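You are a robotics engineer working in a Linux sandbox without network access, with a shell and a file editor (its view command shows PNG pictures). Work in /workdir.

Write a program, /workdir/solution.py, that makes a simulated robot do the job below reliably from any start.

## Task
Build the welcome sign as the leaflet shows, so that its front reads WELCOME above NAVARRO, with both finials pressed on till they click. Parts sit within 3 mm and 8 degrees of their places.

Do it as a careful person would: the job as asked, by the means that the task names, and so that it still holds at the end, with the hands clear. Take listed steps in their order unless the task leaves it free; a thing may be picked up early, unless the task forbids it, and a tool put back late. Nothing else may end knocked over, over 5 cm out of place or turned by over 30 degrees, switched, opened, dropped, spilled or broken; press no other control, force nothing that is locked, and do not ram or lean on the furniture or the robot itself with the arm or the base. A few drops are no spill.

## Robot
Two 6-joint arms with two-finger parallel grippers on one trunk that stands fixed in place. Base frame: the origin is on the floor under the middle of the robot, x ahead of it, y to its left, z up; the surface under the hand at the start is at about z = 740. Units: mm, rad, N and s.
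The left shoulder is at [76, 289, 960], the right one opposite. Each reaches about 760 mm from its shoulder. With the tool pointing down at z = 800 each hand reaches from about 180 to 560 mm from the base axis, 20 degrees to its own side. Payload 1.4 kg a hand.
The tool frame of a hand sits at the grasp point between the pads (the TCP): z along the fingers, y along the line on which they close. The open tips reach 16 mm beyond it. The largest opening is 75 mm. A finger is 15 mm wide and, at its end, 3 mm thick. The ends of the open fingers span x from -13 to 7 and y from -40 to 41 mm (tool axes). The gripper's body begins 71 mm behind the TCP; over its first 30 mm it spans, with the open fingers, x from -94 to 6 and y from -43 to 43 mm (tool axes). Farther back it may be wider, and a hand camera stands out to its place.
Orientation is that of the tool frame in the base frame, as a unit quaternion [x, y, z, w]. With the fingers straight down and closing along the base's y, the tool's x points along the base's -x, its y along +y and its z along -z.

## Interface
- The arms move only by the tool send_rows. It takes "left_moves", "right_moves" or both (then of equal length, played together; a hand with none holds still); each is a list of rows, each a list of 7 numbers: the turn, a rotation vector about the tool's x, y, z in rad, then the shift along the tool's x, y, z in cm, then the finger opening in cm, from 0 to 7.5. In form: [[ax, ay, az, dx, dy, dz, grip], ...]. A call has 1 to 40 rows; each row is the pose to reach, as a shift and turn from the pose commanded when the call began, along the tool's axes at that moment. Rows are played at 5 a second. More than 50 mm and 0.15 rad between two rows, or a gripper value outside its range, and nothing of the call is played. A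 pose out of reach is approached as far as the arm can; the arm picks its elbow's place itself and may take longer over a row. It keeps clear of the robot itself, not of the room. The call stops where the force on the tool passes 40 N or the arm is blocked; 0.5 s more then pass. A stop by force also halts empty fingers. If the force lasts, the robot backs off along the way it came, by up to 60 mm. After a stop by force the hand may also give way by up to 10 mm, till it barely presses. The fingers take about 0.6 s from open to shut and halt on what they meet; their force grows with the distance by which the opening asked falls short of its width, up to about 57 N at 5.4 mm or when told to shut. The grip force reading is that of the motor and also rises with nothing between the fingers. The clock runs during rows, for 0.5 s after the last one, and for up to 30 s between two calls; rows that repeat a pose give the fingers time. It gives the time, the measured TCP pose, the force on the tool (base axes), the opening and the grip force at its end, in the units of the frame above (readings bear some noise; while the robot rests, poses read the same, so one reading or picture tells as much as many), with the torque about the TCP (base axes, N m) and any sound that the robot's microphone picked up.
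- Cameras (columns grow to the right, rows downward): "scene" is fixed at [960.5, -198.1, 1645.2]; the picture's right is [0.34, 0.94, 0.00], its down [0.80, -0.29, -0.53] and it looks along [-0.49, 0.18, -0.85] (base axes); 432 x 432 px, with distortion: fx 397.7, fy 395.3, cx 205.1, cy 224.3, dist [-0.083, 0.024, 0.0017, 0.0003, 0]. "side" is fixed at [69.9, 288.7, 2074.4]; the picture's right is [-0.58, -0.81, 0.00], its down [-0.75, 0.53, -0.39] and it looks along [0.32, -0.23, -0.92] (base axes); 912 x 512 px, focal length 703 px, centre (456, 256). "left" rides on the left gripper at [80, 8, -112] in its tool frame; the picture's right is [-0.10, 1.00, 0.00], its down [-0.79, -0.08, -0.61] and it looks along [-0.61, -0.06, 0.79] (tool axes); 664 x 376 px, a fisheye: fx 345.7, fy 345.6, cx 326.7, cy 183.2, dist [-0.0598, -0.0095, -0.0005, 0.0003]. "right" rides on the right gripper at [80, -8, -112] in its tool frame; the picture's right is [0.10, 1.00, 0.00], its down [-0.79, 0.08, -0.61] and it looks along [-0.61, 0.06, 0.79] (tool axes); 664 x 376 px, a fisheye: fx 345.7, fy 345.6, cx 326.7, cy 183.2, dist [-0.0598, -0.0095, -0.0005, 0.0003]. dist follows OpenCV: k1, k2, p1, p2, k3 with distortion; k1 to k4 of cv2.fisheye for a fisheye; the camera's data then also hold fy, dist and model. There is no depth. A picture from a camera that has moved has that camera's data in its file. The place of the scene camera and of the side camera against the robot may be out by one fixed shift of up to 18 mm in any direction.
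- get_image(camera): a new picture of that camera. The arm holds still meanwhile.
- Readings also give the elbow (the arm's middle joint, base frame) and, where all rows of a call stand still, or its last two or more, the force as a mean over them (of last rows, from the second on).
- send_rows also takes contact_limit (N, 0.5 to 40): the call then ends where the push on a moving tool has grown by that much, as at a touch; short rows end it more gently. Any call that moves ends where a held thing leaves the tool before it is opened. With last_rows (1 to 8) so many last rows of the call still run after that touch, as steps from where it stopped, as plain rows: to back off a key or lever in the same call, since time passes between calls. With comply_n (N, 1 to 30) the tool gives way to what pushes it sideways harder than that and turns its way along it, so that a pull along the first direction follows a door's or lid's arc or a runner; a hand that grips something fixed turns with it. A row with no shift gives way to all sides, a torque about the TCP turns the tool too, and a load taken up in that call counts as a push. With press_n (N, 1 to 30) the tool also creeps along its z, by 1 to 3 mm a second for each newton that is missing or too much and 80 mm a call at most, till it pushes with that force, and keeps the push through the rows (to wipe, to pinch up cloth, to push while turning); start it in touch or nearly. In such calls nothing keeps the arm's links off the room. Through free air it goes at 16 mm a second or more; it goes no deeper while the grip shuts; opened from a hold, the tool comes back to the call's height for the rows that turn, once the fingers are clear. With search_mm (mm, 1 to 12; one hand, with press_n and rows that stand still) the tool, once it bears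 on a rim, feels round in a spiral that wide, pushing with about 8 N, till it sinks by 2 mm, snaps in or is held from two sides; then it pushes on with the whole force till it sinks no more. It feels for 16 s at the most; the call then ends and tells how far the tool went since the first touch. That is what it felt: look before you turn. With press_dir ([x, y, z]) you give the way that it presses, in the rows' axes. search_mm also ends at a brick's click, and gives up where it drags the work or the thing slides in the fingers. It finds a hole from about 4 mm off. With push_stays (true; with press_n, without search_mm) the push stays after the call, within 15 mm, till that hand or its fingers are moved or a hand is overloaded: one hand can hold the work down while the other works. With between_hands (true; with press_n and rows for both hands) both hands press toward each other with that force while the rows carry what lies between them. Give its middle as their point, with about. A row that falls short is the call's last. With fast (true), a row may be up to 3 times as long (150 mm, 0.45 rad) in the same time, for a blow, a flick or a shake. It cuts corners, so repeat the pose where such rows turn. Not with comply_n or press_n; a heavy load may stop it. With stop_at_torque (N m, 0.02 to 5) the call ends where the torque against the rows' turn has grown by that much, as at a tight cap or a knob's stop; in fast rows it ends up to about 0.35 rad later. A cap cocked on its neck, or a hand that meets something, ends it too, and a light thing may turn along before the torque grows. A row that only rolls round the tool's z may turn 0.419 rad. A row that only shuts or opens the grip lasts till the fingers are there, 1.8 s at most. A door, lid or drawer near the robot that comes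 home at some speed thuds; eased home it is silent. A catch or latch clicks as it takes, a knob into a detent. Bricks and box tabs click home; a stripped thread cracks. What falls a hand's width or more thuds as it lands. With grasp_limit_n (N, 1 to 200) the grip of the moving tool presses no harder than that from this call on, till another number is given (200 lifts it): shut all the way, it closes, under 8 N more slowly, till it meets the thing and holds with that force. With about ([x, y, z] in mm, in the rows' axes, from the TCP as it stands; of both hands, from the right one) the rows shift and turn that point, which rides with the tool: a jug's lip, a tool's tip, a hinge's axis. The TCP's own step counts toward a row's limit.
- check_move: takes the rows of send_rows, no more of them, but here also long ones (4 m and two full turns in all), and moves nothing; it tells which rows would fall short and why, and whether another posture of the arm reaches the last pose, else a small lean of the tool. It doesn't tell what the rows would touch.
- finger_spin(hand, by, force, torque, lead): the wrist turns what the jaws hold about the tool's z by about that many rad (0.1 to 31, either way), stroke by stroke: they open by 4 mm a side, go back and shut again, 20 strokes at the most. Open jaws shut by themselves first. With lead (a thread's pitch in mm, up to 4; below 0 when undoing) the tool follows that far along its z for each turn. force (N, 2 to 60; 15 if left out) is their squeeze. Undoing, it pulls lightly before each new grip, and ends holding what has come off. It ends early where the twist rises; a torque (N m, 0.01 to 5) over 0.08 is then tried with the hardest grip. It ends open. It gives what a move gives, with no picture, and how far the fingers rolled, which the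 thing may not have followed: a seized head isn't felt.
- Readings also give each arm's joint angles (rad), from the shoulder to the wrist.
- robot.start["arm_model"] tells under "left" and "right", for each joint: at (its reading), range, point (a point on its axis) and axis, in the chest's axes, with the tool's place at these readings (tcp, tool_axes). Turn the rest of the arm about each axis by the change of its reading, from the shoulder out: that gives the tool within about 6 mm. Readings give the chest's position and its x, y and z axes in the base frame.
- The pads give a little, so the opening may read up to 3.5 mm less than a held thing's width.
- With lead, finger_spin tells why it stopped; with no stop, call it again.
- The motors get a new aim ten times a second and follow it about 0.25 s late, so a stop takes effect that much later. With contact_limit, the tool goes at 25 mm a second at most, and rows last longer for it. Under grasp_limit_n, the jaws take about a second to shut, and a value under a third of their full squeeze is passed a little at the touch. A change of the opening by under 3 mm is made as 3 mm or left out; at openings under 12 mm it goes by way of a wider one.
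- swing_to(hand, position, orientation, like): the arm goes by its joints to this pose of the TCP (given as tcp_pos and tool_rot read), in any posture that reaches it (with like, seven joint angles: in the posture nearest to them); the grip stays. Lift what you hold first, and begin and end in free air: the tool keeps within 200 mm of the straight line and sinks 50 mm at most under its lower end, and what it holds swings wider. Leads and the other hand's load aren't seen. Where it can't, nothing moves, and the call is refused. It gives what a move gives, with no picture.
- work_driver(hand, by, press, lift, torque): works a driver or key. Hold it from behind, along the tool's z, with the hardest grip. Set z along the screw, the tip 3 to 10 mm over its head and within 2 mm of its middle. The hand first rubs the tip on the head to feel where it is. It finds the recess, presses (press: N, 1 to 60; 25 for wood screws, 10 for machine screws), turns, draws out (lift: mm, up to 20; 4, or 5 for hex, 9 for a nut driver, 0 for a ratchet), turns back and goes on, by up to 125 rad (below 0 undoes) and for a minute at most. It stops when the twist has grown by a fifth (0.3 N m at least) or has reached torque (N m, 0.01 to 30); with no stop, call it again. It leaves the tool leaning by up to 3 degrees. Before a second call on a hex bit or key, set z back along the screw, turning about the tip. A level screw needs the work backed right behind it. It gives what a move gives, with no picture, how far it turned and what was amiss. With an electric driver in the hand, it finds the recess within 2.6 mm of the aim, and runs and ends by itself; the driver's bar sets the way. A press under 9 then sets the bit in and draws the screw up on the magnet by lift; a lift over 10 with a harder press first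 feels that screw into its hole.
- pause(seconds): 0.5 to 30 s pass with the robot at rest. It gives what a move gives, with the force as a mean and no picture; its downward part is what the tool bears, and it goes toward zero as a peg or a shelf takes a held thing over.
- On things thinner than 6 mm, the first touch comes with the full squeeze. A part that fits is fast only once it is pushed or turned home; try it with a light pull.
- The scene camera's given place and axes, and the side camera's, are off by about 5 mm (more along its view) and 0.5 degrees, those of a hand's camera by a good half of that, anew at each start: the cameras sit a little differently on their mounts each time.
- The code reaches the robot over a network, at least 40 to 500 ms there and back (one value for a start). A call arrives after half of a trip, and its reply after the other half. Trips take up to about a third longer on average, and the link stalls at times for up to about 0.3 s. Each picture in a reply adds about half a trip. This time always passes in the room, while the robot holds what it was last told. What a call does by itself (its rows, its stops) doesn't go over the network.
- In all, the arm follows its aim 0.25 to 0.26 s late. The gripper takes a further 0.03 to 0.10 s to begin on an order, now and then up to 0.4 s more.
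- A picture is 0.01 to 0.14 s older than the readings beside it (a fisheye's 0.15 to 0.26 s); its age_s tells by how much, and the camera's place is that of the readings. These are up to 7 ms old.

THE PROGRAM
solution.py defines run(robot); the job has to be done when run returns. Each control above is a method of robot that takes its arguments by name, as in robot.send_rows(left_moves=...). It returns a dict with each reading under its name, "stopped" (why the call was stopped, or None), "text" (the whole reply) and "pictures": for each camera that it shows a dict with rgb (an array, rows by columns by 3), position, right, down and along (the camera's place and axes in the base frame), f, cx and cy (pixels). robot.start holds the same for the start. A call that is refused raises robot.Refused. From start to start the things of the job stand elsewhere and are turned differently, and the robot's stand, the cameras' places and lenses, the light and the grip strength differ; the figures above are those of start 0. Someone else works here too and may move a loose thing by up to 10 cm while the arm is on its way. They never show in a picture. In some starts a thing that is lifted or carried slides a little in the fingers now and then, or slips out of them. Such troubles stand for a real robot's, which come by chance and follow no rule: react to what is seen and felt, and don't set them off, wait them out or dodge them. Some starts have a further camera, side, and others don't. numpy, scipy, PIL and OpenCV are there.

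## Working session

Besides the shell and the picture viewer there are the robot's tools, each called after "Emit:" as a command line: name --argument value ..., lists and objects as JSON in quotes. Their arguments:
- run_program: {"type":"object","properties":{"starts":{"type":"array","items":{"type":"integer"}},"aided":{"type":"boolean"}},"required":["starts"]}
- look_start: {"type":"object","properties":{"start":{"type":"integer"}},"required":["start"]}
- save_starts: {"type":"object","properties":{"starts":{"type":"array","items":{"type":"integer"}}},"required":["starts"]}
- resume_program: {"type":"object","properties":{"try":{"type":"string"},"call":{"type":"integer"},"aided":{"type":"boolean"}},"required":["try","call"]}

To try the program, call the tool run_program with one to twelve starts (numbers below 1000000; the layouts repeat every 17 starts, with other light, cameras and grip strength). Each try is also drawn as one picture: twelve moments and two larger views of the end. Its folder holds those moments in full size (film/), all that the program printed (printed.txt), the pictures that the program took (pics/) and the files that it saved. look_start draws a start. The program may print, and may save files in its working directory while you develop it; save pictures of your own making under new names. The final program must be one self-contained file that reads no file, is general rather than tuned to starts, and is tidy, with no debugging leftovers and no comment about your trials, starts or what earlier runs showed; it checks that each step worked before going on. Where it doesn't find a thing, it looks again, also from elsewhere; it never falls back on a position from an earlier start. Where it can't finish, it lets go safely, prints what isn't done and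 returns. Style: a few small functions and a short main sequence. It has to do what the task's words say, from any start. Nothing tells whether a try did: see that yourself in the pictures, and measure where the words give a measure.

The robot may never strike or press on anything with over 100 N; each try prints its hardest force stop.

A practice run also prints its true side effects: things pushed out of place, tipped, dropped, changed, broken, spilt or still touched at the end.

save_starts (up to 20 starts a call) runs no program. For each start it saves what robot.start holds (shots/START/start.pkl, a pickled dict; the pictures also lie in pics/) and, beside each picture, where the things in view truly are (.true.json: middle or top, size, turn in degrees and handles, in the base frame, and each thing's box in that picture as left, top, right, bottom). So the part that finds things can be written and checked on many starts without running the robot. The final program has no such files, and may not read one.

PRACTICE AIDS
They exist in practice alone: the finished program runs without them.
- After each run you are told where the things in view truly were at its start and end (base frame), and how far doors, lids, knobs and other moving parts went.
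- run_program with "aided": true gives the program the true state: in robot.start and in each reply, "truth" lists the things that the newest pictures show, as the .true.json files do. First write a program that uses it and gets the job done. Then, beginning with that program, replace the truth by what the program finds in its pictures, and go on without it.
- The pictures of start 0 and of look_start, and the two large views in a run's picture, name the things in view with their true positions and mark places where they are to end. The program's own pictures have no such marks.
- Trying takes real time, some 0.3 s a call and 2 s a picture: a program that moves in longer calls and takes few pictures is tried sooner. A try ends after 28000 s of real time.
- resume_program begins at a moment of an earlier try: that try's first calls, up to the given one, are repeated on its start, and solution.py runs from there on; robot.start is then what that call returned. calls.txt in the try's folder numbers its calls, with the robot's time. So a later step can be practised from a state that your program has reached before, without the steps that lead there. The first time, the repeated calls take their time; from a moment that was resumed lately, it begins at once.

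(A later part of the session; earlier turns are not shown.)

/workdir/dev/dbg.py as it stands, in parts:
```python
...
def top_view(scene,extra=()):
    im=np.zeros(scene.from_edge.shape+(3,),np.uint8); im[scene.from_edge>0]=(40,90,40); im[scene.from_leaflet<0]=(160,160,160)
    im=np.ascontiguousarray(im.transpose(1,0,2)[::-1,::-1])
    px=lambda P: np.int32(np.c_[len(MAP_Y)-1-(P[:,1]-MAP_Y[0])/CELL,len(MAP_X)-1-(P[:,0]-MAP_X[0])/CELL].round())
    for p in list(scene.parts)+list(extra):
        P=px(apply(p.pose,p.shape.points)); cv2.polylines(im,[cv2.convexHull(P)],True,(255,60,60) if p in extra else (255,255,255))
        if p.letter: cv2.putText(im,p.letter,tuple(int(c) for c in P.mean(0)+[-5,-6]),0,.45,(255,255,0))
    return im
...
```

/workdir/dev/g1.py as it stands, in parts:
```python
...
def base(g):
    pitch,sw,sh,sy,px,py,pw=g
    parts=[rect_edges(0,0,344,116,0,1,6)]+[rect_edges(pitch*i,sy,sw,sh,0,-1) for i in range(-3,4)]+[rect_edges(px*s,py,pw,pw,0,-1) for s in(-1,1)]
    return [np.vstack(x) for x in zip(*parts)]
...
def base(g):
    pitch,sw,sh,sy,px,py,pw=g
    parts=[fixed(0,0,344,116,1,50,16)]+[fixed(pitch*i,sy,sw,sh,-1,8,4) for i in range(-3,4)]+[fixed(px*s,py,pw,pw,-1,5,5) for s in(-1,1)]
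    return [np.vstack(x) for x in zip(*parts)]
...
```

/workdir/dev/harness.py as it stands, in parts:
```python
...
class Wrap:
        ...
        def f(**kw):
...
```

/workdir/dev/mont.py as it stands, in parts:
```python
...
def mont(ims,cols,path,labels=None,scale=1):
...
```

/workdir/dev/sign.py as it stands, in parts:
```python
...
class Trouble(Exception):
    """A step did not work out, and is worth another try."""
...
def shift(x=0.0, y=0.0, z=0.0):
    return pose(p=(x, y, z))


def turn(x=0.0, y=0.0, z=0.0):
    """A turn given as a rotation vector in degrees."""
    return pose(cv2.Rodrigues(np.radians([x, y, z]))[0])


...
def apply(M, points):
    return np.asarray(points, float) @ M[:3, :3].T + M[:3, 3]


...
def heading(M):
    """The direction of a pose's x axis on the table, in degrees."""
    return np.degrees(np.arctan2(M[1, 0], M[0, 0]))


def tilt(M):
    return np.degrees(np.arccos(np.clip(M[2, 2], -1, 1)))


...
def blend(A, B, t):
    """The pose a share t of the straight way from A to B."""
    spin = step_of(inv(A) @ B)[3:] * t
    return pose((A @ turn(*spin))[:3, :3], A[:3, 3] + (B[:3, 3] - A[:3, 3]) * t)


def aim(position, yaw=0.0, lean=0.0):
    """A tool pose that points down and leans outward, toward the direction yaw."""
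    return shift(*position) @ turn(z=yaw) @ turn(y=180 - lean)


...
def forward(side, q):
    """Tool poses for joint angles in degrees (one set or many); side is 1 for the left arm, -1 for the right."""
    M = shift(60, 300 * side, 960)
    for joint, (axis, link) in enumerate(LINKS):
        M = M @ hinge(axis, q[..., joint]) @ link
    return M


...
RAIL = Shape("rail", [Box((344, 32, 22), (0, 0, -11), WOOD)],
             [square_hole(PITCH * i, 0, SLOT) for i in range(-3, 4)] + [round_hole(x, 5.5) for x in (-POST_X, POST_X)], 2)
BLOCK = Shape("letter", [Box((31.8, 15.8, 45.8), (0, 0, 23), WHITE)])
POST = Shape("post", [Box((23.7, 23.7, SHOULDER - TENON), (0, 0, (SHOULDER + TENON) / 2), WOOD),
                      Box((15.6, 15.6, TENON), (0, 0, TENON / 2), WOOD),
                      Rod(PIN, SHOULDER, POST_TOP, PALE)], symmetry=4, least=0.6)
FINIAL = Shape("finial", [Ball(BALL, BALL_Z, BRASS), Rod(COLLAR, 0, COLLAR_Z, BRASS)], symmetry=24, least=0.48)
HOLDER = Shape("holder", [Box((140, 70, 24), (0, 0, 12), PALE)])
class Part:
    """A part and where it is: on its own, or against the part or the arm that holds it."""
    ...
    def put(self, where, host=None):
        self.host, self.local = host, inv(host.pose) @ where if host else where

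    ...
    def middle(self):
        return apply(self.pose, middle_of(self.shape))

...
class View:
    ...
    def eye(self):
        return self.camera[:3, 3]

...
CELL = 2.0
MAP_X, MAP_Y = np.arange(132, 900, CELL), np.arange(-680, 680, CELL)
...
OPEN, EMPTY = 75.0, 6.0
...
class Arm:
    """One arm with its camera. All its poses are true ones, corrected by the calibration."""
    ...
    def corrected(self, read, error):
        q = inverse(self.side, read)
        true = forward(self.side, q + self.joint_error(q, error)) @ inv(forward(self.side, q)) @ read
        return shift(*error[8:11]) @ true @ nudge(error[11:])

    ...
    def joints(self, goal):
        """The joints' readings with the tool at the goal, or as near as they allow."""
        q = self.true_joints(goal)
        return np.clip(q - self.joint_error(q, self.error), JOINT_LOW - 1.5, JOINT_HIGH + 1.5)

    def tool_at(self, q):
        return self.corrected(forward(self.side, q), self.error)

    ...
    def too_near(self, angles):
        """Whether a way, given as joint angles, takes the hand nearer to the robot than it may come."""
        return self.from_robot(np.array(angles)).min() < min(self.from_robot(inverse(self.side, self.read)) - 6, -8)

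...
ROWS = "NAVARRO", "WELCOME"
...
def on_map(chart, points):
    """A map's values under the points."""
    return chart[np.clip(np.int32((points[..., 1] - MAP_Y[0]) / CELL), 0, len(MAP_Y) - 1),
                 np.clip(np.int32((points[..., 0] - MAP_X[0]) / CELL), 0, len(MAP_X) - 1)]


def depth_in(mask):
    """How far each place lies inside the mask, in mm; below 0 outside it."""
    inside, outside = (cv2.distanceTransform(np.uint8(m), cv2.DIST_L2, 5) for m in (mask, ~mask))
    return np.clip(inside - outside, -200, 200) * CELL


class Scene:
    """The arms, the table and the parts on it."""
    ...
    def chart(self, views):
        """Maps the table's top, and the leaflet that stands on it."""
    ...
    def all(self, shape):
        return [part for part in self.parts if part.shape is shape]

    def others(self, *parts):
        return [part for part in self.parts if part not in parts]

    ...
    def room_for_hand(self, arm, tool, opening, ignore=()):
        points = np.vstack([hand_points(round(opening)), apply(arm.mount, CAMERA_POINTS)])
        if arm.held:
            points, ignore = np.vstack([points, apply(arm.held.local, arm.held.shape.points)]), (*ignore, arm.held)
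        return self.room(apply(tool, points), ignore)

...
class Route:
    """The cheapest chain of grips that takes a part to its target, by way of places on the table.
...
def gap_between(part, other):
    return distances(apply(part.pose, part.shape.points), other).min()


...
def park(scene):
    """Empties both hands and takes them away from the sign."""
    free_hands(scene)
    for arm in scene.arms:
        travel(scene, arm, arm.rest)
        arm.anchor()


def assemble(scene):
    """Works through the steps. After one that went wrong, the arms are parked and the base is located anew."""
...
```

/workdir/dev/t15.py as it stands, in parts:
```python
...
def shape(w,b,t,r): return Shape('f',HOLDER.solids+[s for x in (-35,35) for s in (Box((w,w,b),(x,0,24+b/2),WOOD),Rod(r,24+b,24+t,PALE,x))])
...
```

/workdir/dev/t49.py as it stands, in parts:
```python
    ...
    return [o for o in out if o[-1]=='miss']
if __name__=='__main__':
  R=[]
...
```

```bash
cd /workdir/dev; python3 - <<'E'
from harness import *
import collections
# newest logged first checkpoint of each layout
best={}
for d in sorted(glob.glob('/workdir/runs/0[34][0-9]_start*')):
    fs=sorted(glob.glob(d+'/s0*.pkl'))
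    if fs and int(fs[0][-8:-4])<130: best[int(d.split('start')[1])%17]=fs[0]
scenes=[]
for k in sorted(best):
    n,scene=pickle.load(open(best[k],'rb')); scenes.append(scene)
    edge=np.array([MAP_X[np.argmax(scene.from_edge[np.searchsorted(MAP_Y,y)]>0)] for y in (-250,250)])
    L=np.argwhere(scene.from_leaflet<0); L=np.c_[MAP_X[L[:,1]],MAP_Y[L[:,0]]]
    print(k,best[k][14:],len(scene.parts),'edge',edge,'leaflet x',L[:,0].min(),'y',L[:,1].min(),L[:,1].max(),'base',scene.base.middle[:2].round(),round(heading(scene.base.pose)))
pickle.dump(scenes,open('/workdir/tmp/scenes17.pkl','wb'))
mont([top_view(s) for s in scenes[:17]],5,'/workdir/tmp/a.png',list(range(17)),.45)
names=collections.Counter(t['name'] for f in glob.glob('/workdir/shots/*/pics/000_side.true.json') for t in json.load(open(f))['things']); print(names)
E
```

```text
0 044_start85/s0080.pkl 21 edge [240. 242.] leaflet x 708.0 y -210.0 226.0 base [571.   5.] -97
1 040_start69/s0080.pkl 21 edge [246. 248.] leaflet x 680.0 y -98.0 354.0 base [531.  41.] -99
2 040_start70/s0080.pkl 21 edge [248. 246.] leaflet x 666.0 y -322.0 128.0 base [508.  13.] -94
3 040_start71/s0080.pkl 21 edge [188. 188.] leaflet x 646.0 y -242.0 214.0 base [511. -53.] -94
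4 045_start89/s0082.pkl 21 edge [144. 146.] leaflet x 632.0 y -216.0 232.0 base [427. -17.] -93
5 045_start90/s0086.pkl 21 edge [298. 300.] leaflet x 696.0 y -212.0 238.0 base [562. 112.] -92
6 045_start91/s0080.pkl 21 edge [244. 242.] leaflet x 644.0 y -264.0 204.0 base [532. 105.] -80
7 045_start92/s0080.pkl 21 edge [254. 256.] leaflet x 734.0 y -146.0 292.0 base [562.  49.] -108
8 045_start93/s0080.pkl 21 edge [296. 290.] leaflet x 770.0 y -136.0 296.0 base [600.  50.] -80
9 045_start94/s0080.pkl 21 edge [240. 232.] leaflet x 696.0 y -302.0 144.0 base [556.  42.] -75
10 045_start95/s0086.pkl 21 edge [248. 244.] leaflet x 658.0 y -20.0 458.0 base [524. 111.] -98
11 045_start96/s0080.pkl 21 edge [192. 190.] leaflet x 630.0 y -374.0 84.0 base [471. -72.] -90
12 045_start97/s0080.pkl 21 edge [250. 246.] leaflet x 672.0 y -202.0 244.0 base [578. -14.] -75
13 040_start64/s0080.pkl 21 edge [234. 234.] leaflet x 634.0 y -102.0 332.0 base [484.  96.] -90
14 040_start65/s0080.pkl 21 edge [298. 290.] leaflet x 694.0 y -124.0 318.0 base [611.  63.] -78
15 044_start83/s0080.pkl 21 edge [202. 198.] leaflet x 686.0 y -292.0 156.0 base [527. -43.] -69
16 040_start67/s0080.pkl 21 edge [250. 244.] leaflet x 686.0 y -292.0 148.0 base [574. -11.] -85
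Counter({'letter block': 204, 'sign post': 34, 'sign base': 17, 'letter rail': 17})
```

View /workdir/tmp/a.png

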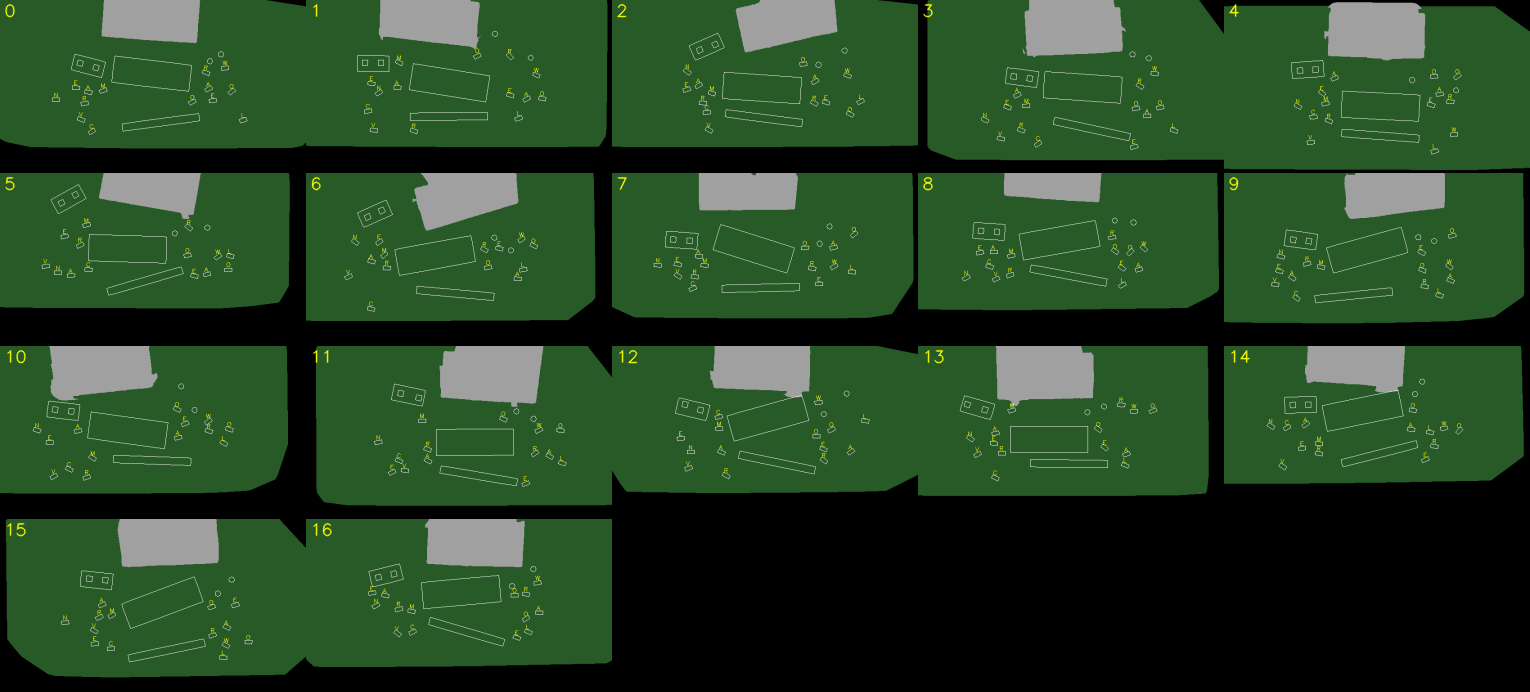

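```bash
cd /workdir/dev; cat > fuzz.py <<'E'
"python3 fuzz.py first count [trouble rate]: the real planner and moves on a mock robot with perfect sight, in made-up layouts"
from harness import *
import sys,collections
SCENES=pickle.load(open('/workdir/tmp/scenes17.pkl','rb'))
def origin(s):
    edge=np.mean([MAP_X[np.argmax(s.from_edge[np.searchsorted(MAP_Y,y)]>0)] for y in (-250,250)])
    return np.array([edge,np.mean([p.middle[1] for p in s.all(BLOCK)]),0])
ORIGINS=[origin(s) for s in SCENES]
def slid(chart,d): return cv2.warpAffine(np.float32(chart),np.float32([[1,0,d[0]/CELL],[0,1,d[1]/CELL]]),chart.shape[::-1],borderMode=cv2.BORDER_REPLICATE)
def layout(seed):
    rng=np.random.default_rng(seed); o=np.array([rng.uniform(140,310),rng.uniform(-75,100),0])
    while True:
        k=rng.integers(17); arms=copy.deepcopy(SCENES[rng.integers(17)].arms)
        scene=Scene(arms,np.eye(4)); scene.parts=[]
        scene.from_leaflet=slid(SCENES[k].from_leaflet,o-ORIGINS[k])
        X,Y=np.meshgrid(MAP_X,MAP_Y); scene.from_edge=depth_in((X>o[0])&(X<o[0]+740)&(np.abs(Y-o[1])<640)); scene.area=np.float32(scene.from_edge>14)
        def place(pick,gap):
            for _ in range(200):
                j=rng.integers(17); group=pick(SCENES[j]); m=group[0].middle*[1,1,0]
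                M=shift(*(m+o-ORIGINS[j]+rng.normal(size=3)*[12,12,0]))@turn(z=rng.normal()*4)@shift(*-m)
                new=[Part(p.shape,M@p.pose,p.scores) for p in group]; pts=apply(new[0].pose,new[0].shape.points)
                if all(min(gap_between(new[0],q),gap_between(q,new[0]))>gap for q in scene.parts) and on_map(scene.from_leaflet,pts).min()>8 and on_map(scene.from_edge,pts).min()>20:
                    for a,b in zip(new,group): a.letter=b.letter
                    scene.parts+=new; return True
        ok=place(lambda s:[s.base],12) and place(lambda s:s.all(RAIL),15) and place(lambda s:s.all(HOLDER)+s.all(POST),15)
        ok=ok and all(place(lambda s:[s.all(FINIAL)[rng.integers(2)]],18) for _ in range(2))
        ok=ok and all(place(lambda s:[rng.choice([p for p in s.all(BLOCK) if p.letter==L])],14) for L in ''.join(ROWS))
        if ok: break
    scene.base=scene.parts[0]
    for a in arms: a.ahead=aim((420,300*a.side,965),0,15); a.goal=a.pose=a.rest; a.read=a.command=forward(a.side,a.joints(a.rest)); a.droop=np.zeros(6); a.heard=''; a.grip=a.opening=OPEN
    return scene
def simulate(seed,rate,verbose=False):
    scene=layout(seed); rng=np.random.default_rng(seed+10**6); notes=[]; lost=[]; count=collections.Counter()
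    sign.DICE=np.random.default_rng(seed)
    def say(*w):
        if verbose: print(*map(fmt,w))
        if w[0]=='TROUBLE' and 'mock' not in str(w[1]): notes.append(str(w[1]))
        if w[0]=='take': count['takes']+=1
    sign.log=say
    def play(arm,angles):
        if arm.too_near(angles):
            arm.goal=arm.pose; raise Trouble(f'the {arm.name} hand would come too near the robot')
        who=[f.name for f in traceback.extract_stack()[-4:-1]]
        if 'travel' in who and 'swing' in who:
            opening=arm.opening if arm.held else max(arm.opening,arm.grip)
            room=[scene.room_for_hand(arm,arm.tool_at(q),opening) for q in angles]
            if min(room)<min(room[0]-2,room[-1]-2,3): notes.append(f'tight travel {min(room):.0f} ({arm.held})')
        arm.read=arm.command=forward(arm.side,angles[-1]); arm.pose=arm.corrected(arm.read,arm.error)
        if arm.grip>0: arm.opening=arm.grip
    def feel(arm,*steps,**kw):
        angles=[];start=arm.goal
        for goal,force,n in steps:
            angles+=[arm.joints(blend(start,goal,t)) for t in (0.5,1)]; start=goal
            if np.linalg.norm(force)>10: arm.heard='snap'
        arm.goal=start; arm.play(angles)
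    def set_grip(arm,opening):
        arm.grip=opening; arm.opening=opening or scene.tried[-1][1].width-1
    Arm.play,Arm.feel,Arm.set_grip,Arm.look,Arm.anchor=play,feel,set_grip,lambda a:None,lambda a:None
    def maybe(p,text):
        if rng.random()<p: raise Trouble('mock '+text)
    def shove(part):
        for _ in range(50):
            a=rng.uniform(0,2*np.pi); m=part.middle*[1,1,0]
            new=Part(part.shape,shift(*m+rng.uniform(50,100)*np.array([np.cos(a),np.sin(a),0]))@turn(z=rng.uniform(-20,20))@shift(*-m)@part.pose); pts=apply(new.pose,new.shape.points)
            if all(min(gap_between(new,q),gap_between(q,new))>10 for q in scene.others(part)) and on_map(scene.from_leaflet,pts).min()>8 and on_map(scene.from_edge,pts).min()>20 and min(np.hypot(new.middle[0]-60,abs(new.middle[1])-300),999)<max(np.hypot(m[0]-60,abs(m[1])-300),640):
                return part.put(new.pose)
    def find_again(scene,view,part):
        if part.shape in (BLOCK,RAIL,FINIAL) and not part.host and rng.random()<rate/2:
            shove(part); raise Trouble('mock moved')
    def forget(scene,part):
        if part.host in scene.arms: part.host.held=None
        notes.append(f'forgot {part}')
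    Scene.forget=forget
    sign.find_again=find_again; sign.check_hold=lambda s,a,v:maybe(rate/3,'slid')
    sign.sight=sign.sight_held=sign.reads_right=lambda *a,**k:True
    sign.sight_host=sign.locate_base=sign.survey=lambda *a,**k:None
    t=time.time(); result='built'
    try: sign.assemble(scene); sign.park(scene)
    except Stuck as e: result=f'STUCK {e}'
    except Exception as e: result='CRASH '+traceback.format_exc()[-600:]
    print(seed,result,f'takes {count["takes"]} base {scene.base.middle[:2].round()} {heading(scene.base.pose):.0f} {time.time()-t:.0f}s',dict(collections.Counter(notes)),flush=True)
    return scene
if __name__=='__main__':
    for seed in range(int(sys.argv[1]),int(sys.argv[1])+int(sys.argv[2])): simulate(seed,float(sys.argv[3]) if len(sys.argv)>3 else 0.06)
E
export OMP_NUM_THREADS=1 OPENBLAS_NUM_THREADS=1; time python3 fuzz.py 0 4; python3 - <<'E'
from fuzz import *
mont([top_view(layout(s)) for s in range(12)],4,'/workdir/tmp/a.png',list(range(12)),.5)
E
```

```text
0 built takes 26 base [460. -40.] -90 21s {}
1 built takes 27 base [460.  60.] -90 24s {}
2 built takes 30 base [440.   0.] -90 29s {}
3 built takes 30 base [466. -28.] -79 30s {}
real	1m45.763s
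user	1m42.491s
sys	0m0.478s
```

View /workdir/tmp/a.png

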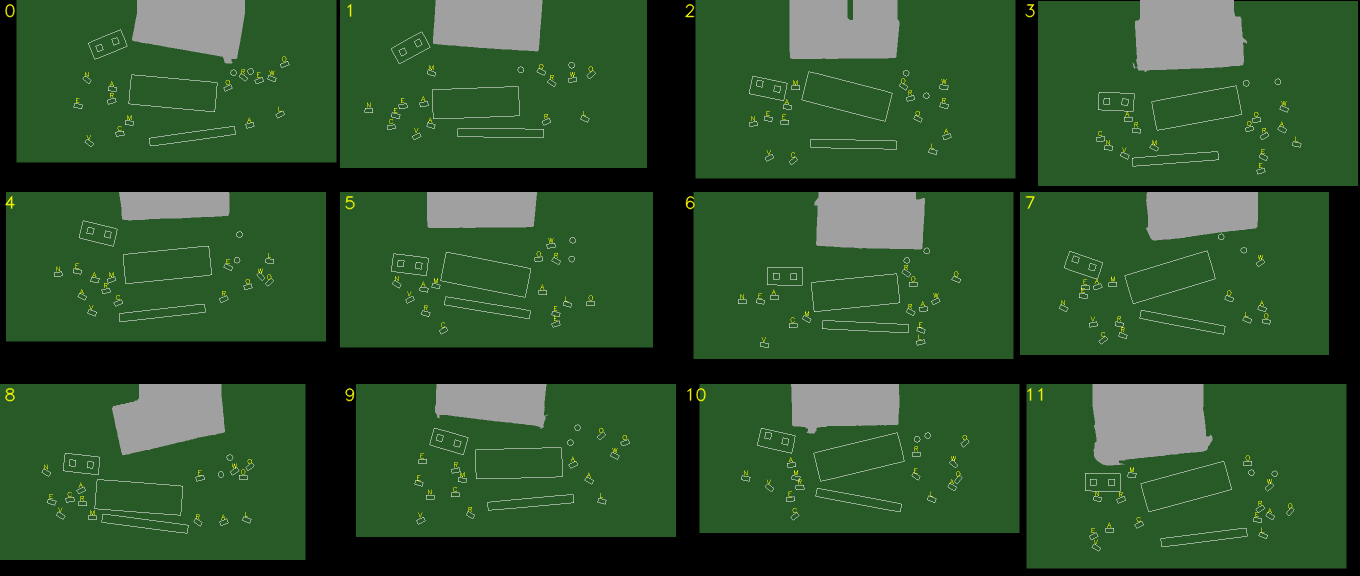

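```bash
cd /workdir/dev; export OMP_NUM_THREADS=1 OPENBLAS_NUM_THREADS=1; (python3 fuzz.py 0 100 > ../tmp/fz_a.txt 2>&1 &) ; python3 fuzz.py 100 100 > ../tmp/fz_b.txt 2>&1; sleep 60
```

```text
Still running in the background as job /tmp/bash_jobs.1000/c167e6f6baf8 (pid 9886).
```

```bash
cd /workdir/tmp; cat fz_a.txt fz_b.txt | wc -l; cat fz_a.txt fz_b.txt | grep -v "built.*{}$" | cut -c1-330
```

```text
80
8 STUCK the right hand is held up takes 36 base [445. 124.] -94 21s {'the right hand is held up': 21}
15 STUCK no hand can bring the letter W to its place takes 20 base [440.  -0.] -90 50s {'forgot letter W': 20, 'no hand can bring the letter W to its place': 20}
20 STUCK the left hand is held up takes 36 base [475.   3.] -97 21s {'the left hand is held up': 21}
21 STUCK no hand can bring the letter M to its place takes 25 base [440.  20.] -90 60s {'forgot letter M': 21, 'no hand can bring the letter M to its place': 21}
105 STUCK no hand can bring the letter W to its place takes 22 base [440.  -0.] -90 49s {'forgot letter W': 18, 'no hand can bring the letter W to its place': 18}
113 STUCK the right hand is held up takes 37 base [453.   4.] -78 22s {'the right hand is held up': 19}
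118 STUCK no hand can bring the finial to its place takes 19 base [440.  60.] -90 33s {'forgot finial': 19, 'no hand can bring the finial to its place': 19}
127 STUCK the right hand is held up takes 39 base [457. -22.] -75 23s {'the right hand is held up': 20}
```

```bash
cd /workdir/dev; export OMP_NUM_THREADS=1 OPENBLAS_NUM_THREADS=1; cat > fz1.py <<'E'
"verbose run of made-up layouts, stopped after a few troubles"
from fuzz import *
import io,contextlib
ims=[];seeds=[int(a) for a in sys.argv[1:]]
for seed in seeds:
    buf=io.StringIO(); sign.PATIENCE=int(os.environ.get('P',20))
    with contextlib.redirect_stdout(buf): scene=simulate(seed,float(os.environ.get('R',0.06)),True)
    L=buf.getvalue().splitlines(); first=next((i for i,l in enumerate(L) if 'TROUBLE' in l and 'mock' not in l),len(L))
    print('=====',seed); print('\n'.join(l[:170] for l in [l for l in L[:first] if 'settled' not in l and 'at grip' not in l and 'gripped' not in l and 'miss' not in l][-4:]+L[first-2:first+4]+L[-1:]))
    pickle.dump(scene,open(f'/workdir/tmp/fz{seed}.pkl','wb')); ims.append(top_view(scene))
mont(ims,3,'/workdir/tmp/a.png',seeds,.7)
E
P=6 python3 fz1.py 8 20 113 127 15 21 105 118
```

```text
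===== 8
take finial right [ 604.6 -240.9  740. ]/-93.0/0.1 lean 20.00 final True
   peck [0. 0. 0. 0.] [6. 6.]
   seated? [-0.01  0.01  2.    0.    0.    0.  ]
take finial right [467.8 -28.4 854. ]/-56.3/0.0 lean 8.00 final False
take finial right [467.8 -28.4 854. ]/-56.3/0.0 lean 8.00 final False
   settled [12.09  8.2  18.78] [-0. -0. -0.  0. -0. -0.]
TROUBLE the right hand is held up
take finial right [467.8 -28.4 854. ]/-56.3/0.0 lean 8.00 final False
   settled [12.09  8.2  18.78] [0. 0. 0. 0. 0. 0.]
TROUBLE the right hand is held up
8 STUCK the right hand is held up takes 22 base [445. 124.] -94 24s {'the right hand is held up': 7}
===== 20
take finial left [ 347.2 -169.4  740. ]/-155.4/0.0 lean 20.00 final True
   peck [0. 0. 0. 0.] [6. 6.]
   seated? [-0. -0.  2. -0.  0.  0.]
take finial left [525.4 147.7 854. ]/-108.1/0.0 lean 8.00 final False
take finial left [525.4 147.7 854. ]/-108.1/0.0 lean 8.00 final False
   settled [13.57 -4.48 28.94] [ 0.  0. -0.  0. -0.  0.]
TROUBLE the left hand is held up
take finial left [525.4 147.7 854. ]/-108.1/0.0 lean 8.00 final False
   settled [13.57 -4.48 28.94] [0. 0. 0. 0. 0. 0.]
TROUBLE the left hand is held up
20 STUCK the left hand is held up takes 22 base [475.   3.] -97 25s {'the left hand is held up': 7}
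===== 113
take finial right [ 516.6 -385.8  739.9]/-178.2/0.1 lean 20.05 final True
   peck [0. 0. 0. 0.] [6. 6.]
   seated? [-0.  0.  2.  0.  0.  0.]
take finial right [ 518.4 -135.4  854. ]/-70.2/0.0 lean 8.00 final False
take finial right [ 518.4 -135.4  854. ]/-70.2/0.0 lean 8.00 final False
   settled [ 7.95  2.85 18.82] [-0.  0. -0.  0.  0. -0.]
TROUBLE the right hand is held up
take finial right [ 518.4 -135.4  854. ]/-70.2/0.0 lean 8.00 final False
   settled [ 7.95  2.85 18.82] [0. 0. 0. 0. 0. 0.]
TROUBLE the right hand is held up
113 STUCK the right hand is held up takes 23 base [453.   4.] -78 22s {'the right hand is held up': 5}
===== 127
take finial right [ 566.6 -368.   740. ]/-91.1/0.1 lean 20.00 final True
   peck [0. 0. 0. 0.] [6. 6.]
   seated? [-0.    0.01  2.    0.    0.   -0.  ]
take finial right [ 529.5 -158.   854. ]/-73.2/0.0 lean 8.00 final False
take finial right [ 529.5 -158.   854. ]/-73.2/0.0 lean 8.00 final False
   settled [12.06  3.74 16.33] [-0.  0. -0.  0.  0.  0.]
TROUBLE the right hand is held up
take finial right [ 529.5 -158.   854. ]/-73.2/0.0 lean 8.00 final False
   settled [12.06  3.74 16.33] [0. 0. 0. 0. 0. 0.]
TROUBLE the right hand is held up
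127 STUCK the right hand is held up takes 25 base [457. -22.] -75 27s {'the right hand is held up': 6}
===== 15
   peck [0. 0. 0. 0.] [6. 6.]
   seated? [-0.    0.01  2.    0.    0.   -0.  ]
take finial right [ 474. -150.  854.]/-70.1/0.0 lean 8.00 final False
   pressed 12 [ 0.01  0.   -0.  ] [-1.9, -0.2, -0.6] snap
   gripped 23 [ 0.01 -0.   -0.    0.    0.   -0.  ]
   pressed 12 [ 0.01  0.   -0.  ] [-1.9, -0.2, -0.6] snap
TROUBLE no hand can bring the letter W to its place
TROUBLE no hand can bring the letter W to its place
TROUBLE no hand can bring the letter W to its place
TROUBLE no hand can bring the letter W to its place
15 STUCK no hand can bring the letter W to its place takes 20 base [440.  -0.] -90 38s {'forgot letter W': 6, 'no hand can bring the letter W to its place': 6}
===== 21
   sunk -0.02
take letter O right [ 611.5 -224.1  739.9]/-46.8/0.0 lean 25.00 final True
   seated? [-0.04 -0.25  0.01  0.01  0.01 -0.  ]
   sits letter O [0. 0. 0. 0. 0. 0.]
   seated? [-0.04 -0.25  0.01  0.01  0.01 -0.  ]
   sits letter O [0. 0. 0. 0. 0. 0.]
TROUBLE no hand can bring the letter M to its place
TROUBLE no hand can bring the letter M to its place
TROUBLE no hand can bring the letter M to its place
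TROUBLE no hand can bring the letter M to its place
21 STUCK no hand can bring the letter M to its place takes 25 base [440.  20.] -90 54s {'forgot letter M': 7, 'no hand can bring the letter M to its place': 7}
===== 105
   peck [0. 0. 0. 0.] [5.99 5.99]
   seated? [ 0.01 -0.02  1.99 -0.   -0.    0.  ]
take finial right [ 474. -150.  854.]/-70.1/0.0 lean 8.00 final False
   pressed 12 [-0.02 -0.01  0.  ] [-1.4, -1.1, -0.8] snap
   gripped 23 [-0.02  0.    0.   -0.   -0.    0.  ]
   pressed 12 [-0.02 -0.01  0.  ] [-1.4, -1.1, -0.8] snap
TROUBLE no hand can bring the letter W to its place
TROUBLE no hand can bring the letter W to its place
TROUBLE no hand can bring the letter W to its place
TROUBLE no hand can bring the letter W to its place
105 STUCK no hand can bring the letter W to its place takes 22 base [440.  -0.] -90 36s {'forgot letter W': 4, 'no hand can bring the letter W to its place': 4}
===== 118
   peck [0. 0. 0. 0.] [6. 6.]
   seated? [ 0.01  0.04  2.    0.01 -0.   -0.  ]
take finial left [474. 210. 854.]/-102.3/0.0 lean 8.00 final False
   pressed 12 [ 0.04 -0.01 -0.  ] [1.2, 0.1, 0.3] snap
   gripped 23 [ 0.04 -0.   -0.01  0.    0.01 -0.  ]
   pressed 12 [ 0.04 -0.01 -0.  ] [1.2, 0.1, 0.3] snap
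TROUBLE no hand can bring the finial to its place
TROUBLE no hand can bring the finial to its place
TROUBLE no hand can bring the finial to its place
TROUBLE no hand can bring the finial to its place
118 STUCK no hand can bring the finial to its place takes 19 base [440.  60.] -90 33s {'forgot finial': 5, 'no hand can bring the finial to its place': 5}
```

View /workdir/tmp/a.png

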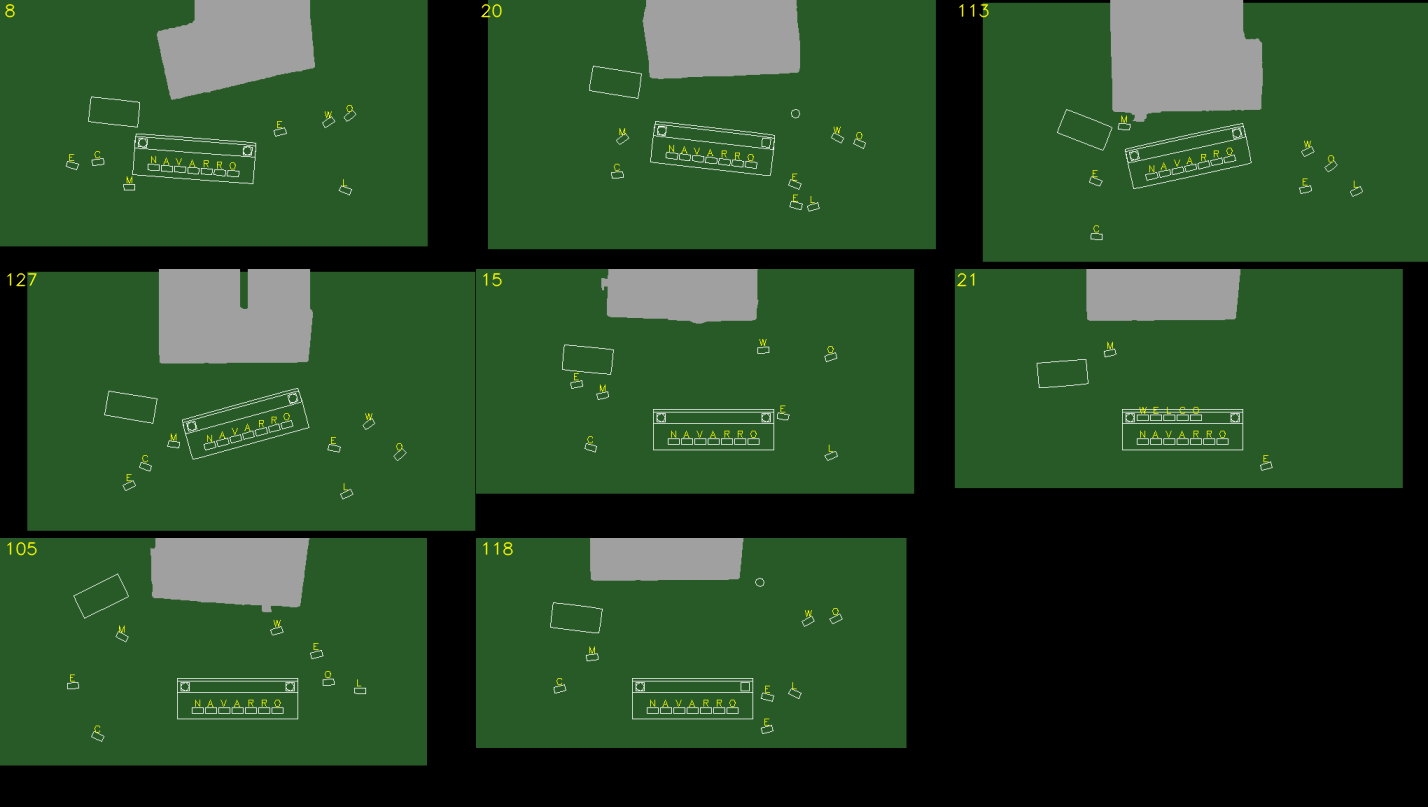

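```bash
cd /workdir/tmp; cat fz_a.txt fz_b.txt | wc -l; cat fz_a.txt fz_b.txt | grep -v "built.*{}$" | cut -c1-250 | sort -n; cd ../dev; python3 - <<'E'
from fuzz import *
sign.log=lambda *a:None
for seed,name in ((15,'W'),(21,'M'),(105,'W'),(118,'')):
    s=pickle.load(open(f'/workdir/tmp/fz{seed}.pkl','rb')); s0=layout(seed)
    p=[q for q in s.parts if q.letter==name and not q.host and q.shape in (BLOCK,FINIAL)][0]
    print(seed,p,fmt(p.pose),'start',[fmt(q.pose) for q in s0.all(p.shape) if q.letter==name])
    r=Route(s,p,None,[p.pose]); print('  with sign',r.total)
    s.parts=[q for q in s.parts if not q.host]; r=Route(s,p,None,[p.pose]); print('  without',r.total, r and (r.arm.name,180-tilt(r.start@r.hold.grip),r.hold.width))
E
```

```text
98
8 STUCK the right hand is held up takes 36 base [445. 124.] -94 21s {'the right hand is held up': 21}
15 STUCK no hand can bring the letter W to its place takes 20 base [440.  -0.] -90 50s {'forgot letter W': 20, 'no hand can bring the letter W to its place': 20}
20 STUCK the left hand is held up takes 36 base [475.   3.] -97 21s {'the left hand is held up': 21}
21 STUCK no hand can bring the letter M to its place takes 25 base [440.  20.] -90 60s {'forgot letter M': 21, 'no hand can bring the letter M to its place': 21}
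44 STUCK the left hand is held up takes 35 base [455. -13.] -103 39s {'the left hand is held up': 20}
105 STUCK no hand can bring the letter W to its place takes 22 base [440.  -0.] -90 49s {'forgot letter W': 18, 'no hand can bring the letter W to its place': 18}
113 STUCK the right hand is held up takes 37 base [453.   4.] -78 22s {'the right hand is held up': 19}
118 STUCK no hand can bring the finial to its place takes 19 base [440.  60.] -90 33s {'forgot finial': 19, 'no hand can bring the finial to its place': 19}
127 STUCK the right hand is held up takes 39 base [457. -22.] -75 23s {'the right hand is held up': 20}
142 built takes 30 base [426. -65.] -89 45s {'the rail cannot be lined up with its place': 1}
15 letter W [ 666.8 -141.6  739.9]/-87.4/0.2 start ['[ 666.8 -141.6  739.9]/-87.4/0.2']
  with sign inf
  without 18.355036973953247 ('right', np.float64(35.10862874736398), 32)
21 letter M [659.5 227.5 739.8]/-76.6/0.2 start ['[659.5 227.5 739.8]/-76.6/0.2']
  with sign inf
  without 17.828317403793335 ('left', np.float64(35.180879586753605), 32)
105 letter W [ 633.9 -112.1  739.9]/-73.0/0.2 start ['[ 633.9 -112.1  739.9]/-73.0/0.2']
  with sign inf
  without 16.309154629707336 ('right', np.float64(30.108664758505142), 32)
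118 finial [ 772.6 -131.7  740.1]/-85.3/0.0 start ['[735.  -96.3 740. ]/-84.4/0.0', '[ 772.6 -131.7  740.1]/-85.3/0.0']
  with sign inf
  without inf <sign.Route object at 0x7fa2376c6e00>
```

```bash
cd /workdir; ls; ls src dev; cat /tmp/bash_jobs.1000/c167e6f6baf8/rc 2>/dev/null; grep -c . tmp/fz_a.txt tmp/fz_b.txt; wc -l src/*.py solution.py; cmp solution.py tmp/final_047.py && echo same
```

```text
dev
pics
runs
shots
solution.py
src
start0
tmp
dev:
__pycache__
build.sh
c0.py
cal.py
dbg.py
drop.py
e0.py
ed.py
ends.py
ends2.py
final.py
final_solution.py
full.py
fuzz.py
fz1.py
g1.py
g2.py
g3.py
harness.py
k0.py
mont.py
old_sign.py
p.py
q.py
sign.py
t1.py
t10.py
t11.py
t12.py
t13.py
t14.py
t15.py
t16.py
t17.py
t18.py
t19.py
t2.py
t20.py
t21.py
t22.py
t23.py
t24.py
t25.py
t26.py
t27.py
t3.py
t30.py
t31.py
t32.py
t33.py
t34.py
t35.py
t36.py
t37.py
t38.py
t39.py
t4.py
t40.py
t41.py
t42.py
t43.py
t44.py
t45.py
t46.py
t47.py
t48.py
t48b.py
t49.py
t5.py
t50.py
t51.py
t52.py
t53.py
t54.py
t55.py
t56.py
t57.py
t58.py
t59.py
t6.py
t60.py
t61.py
t62.py
t63.py
t64.py
t65.py
t66.py
t7.py
t70.py
t71.py
t72.py
t73.py
t74.py
t75.py
t76.py
t8.py
t9.py
unused.py
v.py
vz.py
z1.py
z2.py

src:
10_geometry.py
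20_parts.py
30_vision.py
33_read.py
35_find.py
40_arm.py
45_calibrate.py
50_scene.py
60_plan.py
70_moves.py
80_main.py
tmp/fz_a.txt:51
tmp/fz_b.txt:48
   148 src/10_geometry.py
   226 src/20_parts.py
   233 src/30_vision.py
    40 src/33_read.py
   157 src/35_find.py
   194 src/40_arm.py
   112 src/45_calibrate.py
   294 src/50_scene.py
   222 src/60_plan.py
   294 src/70_moves.py
   146 src/80_main.py
  2060 solution.py
  4126 total
same
```

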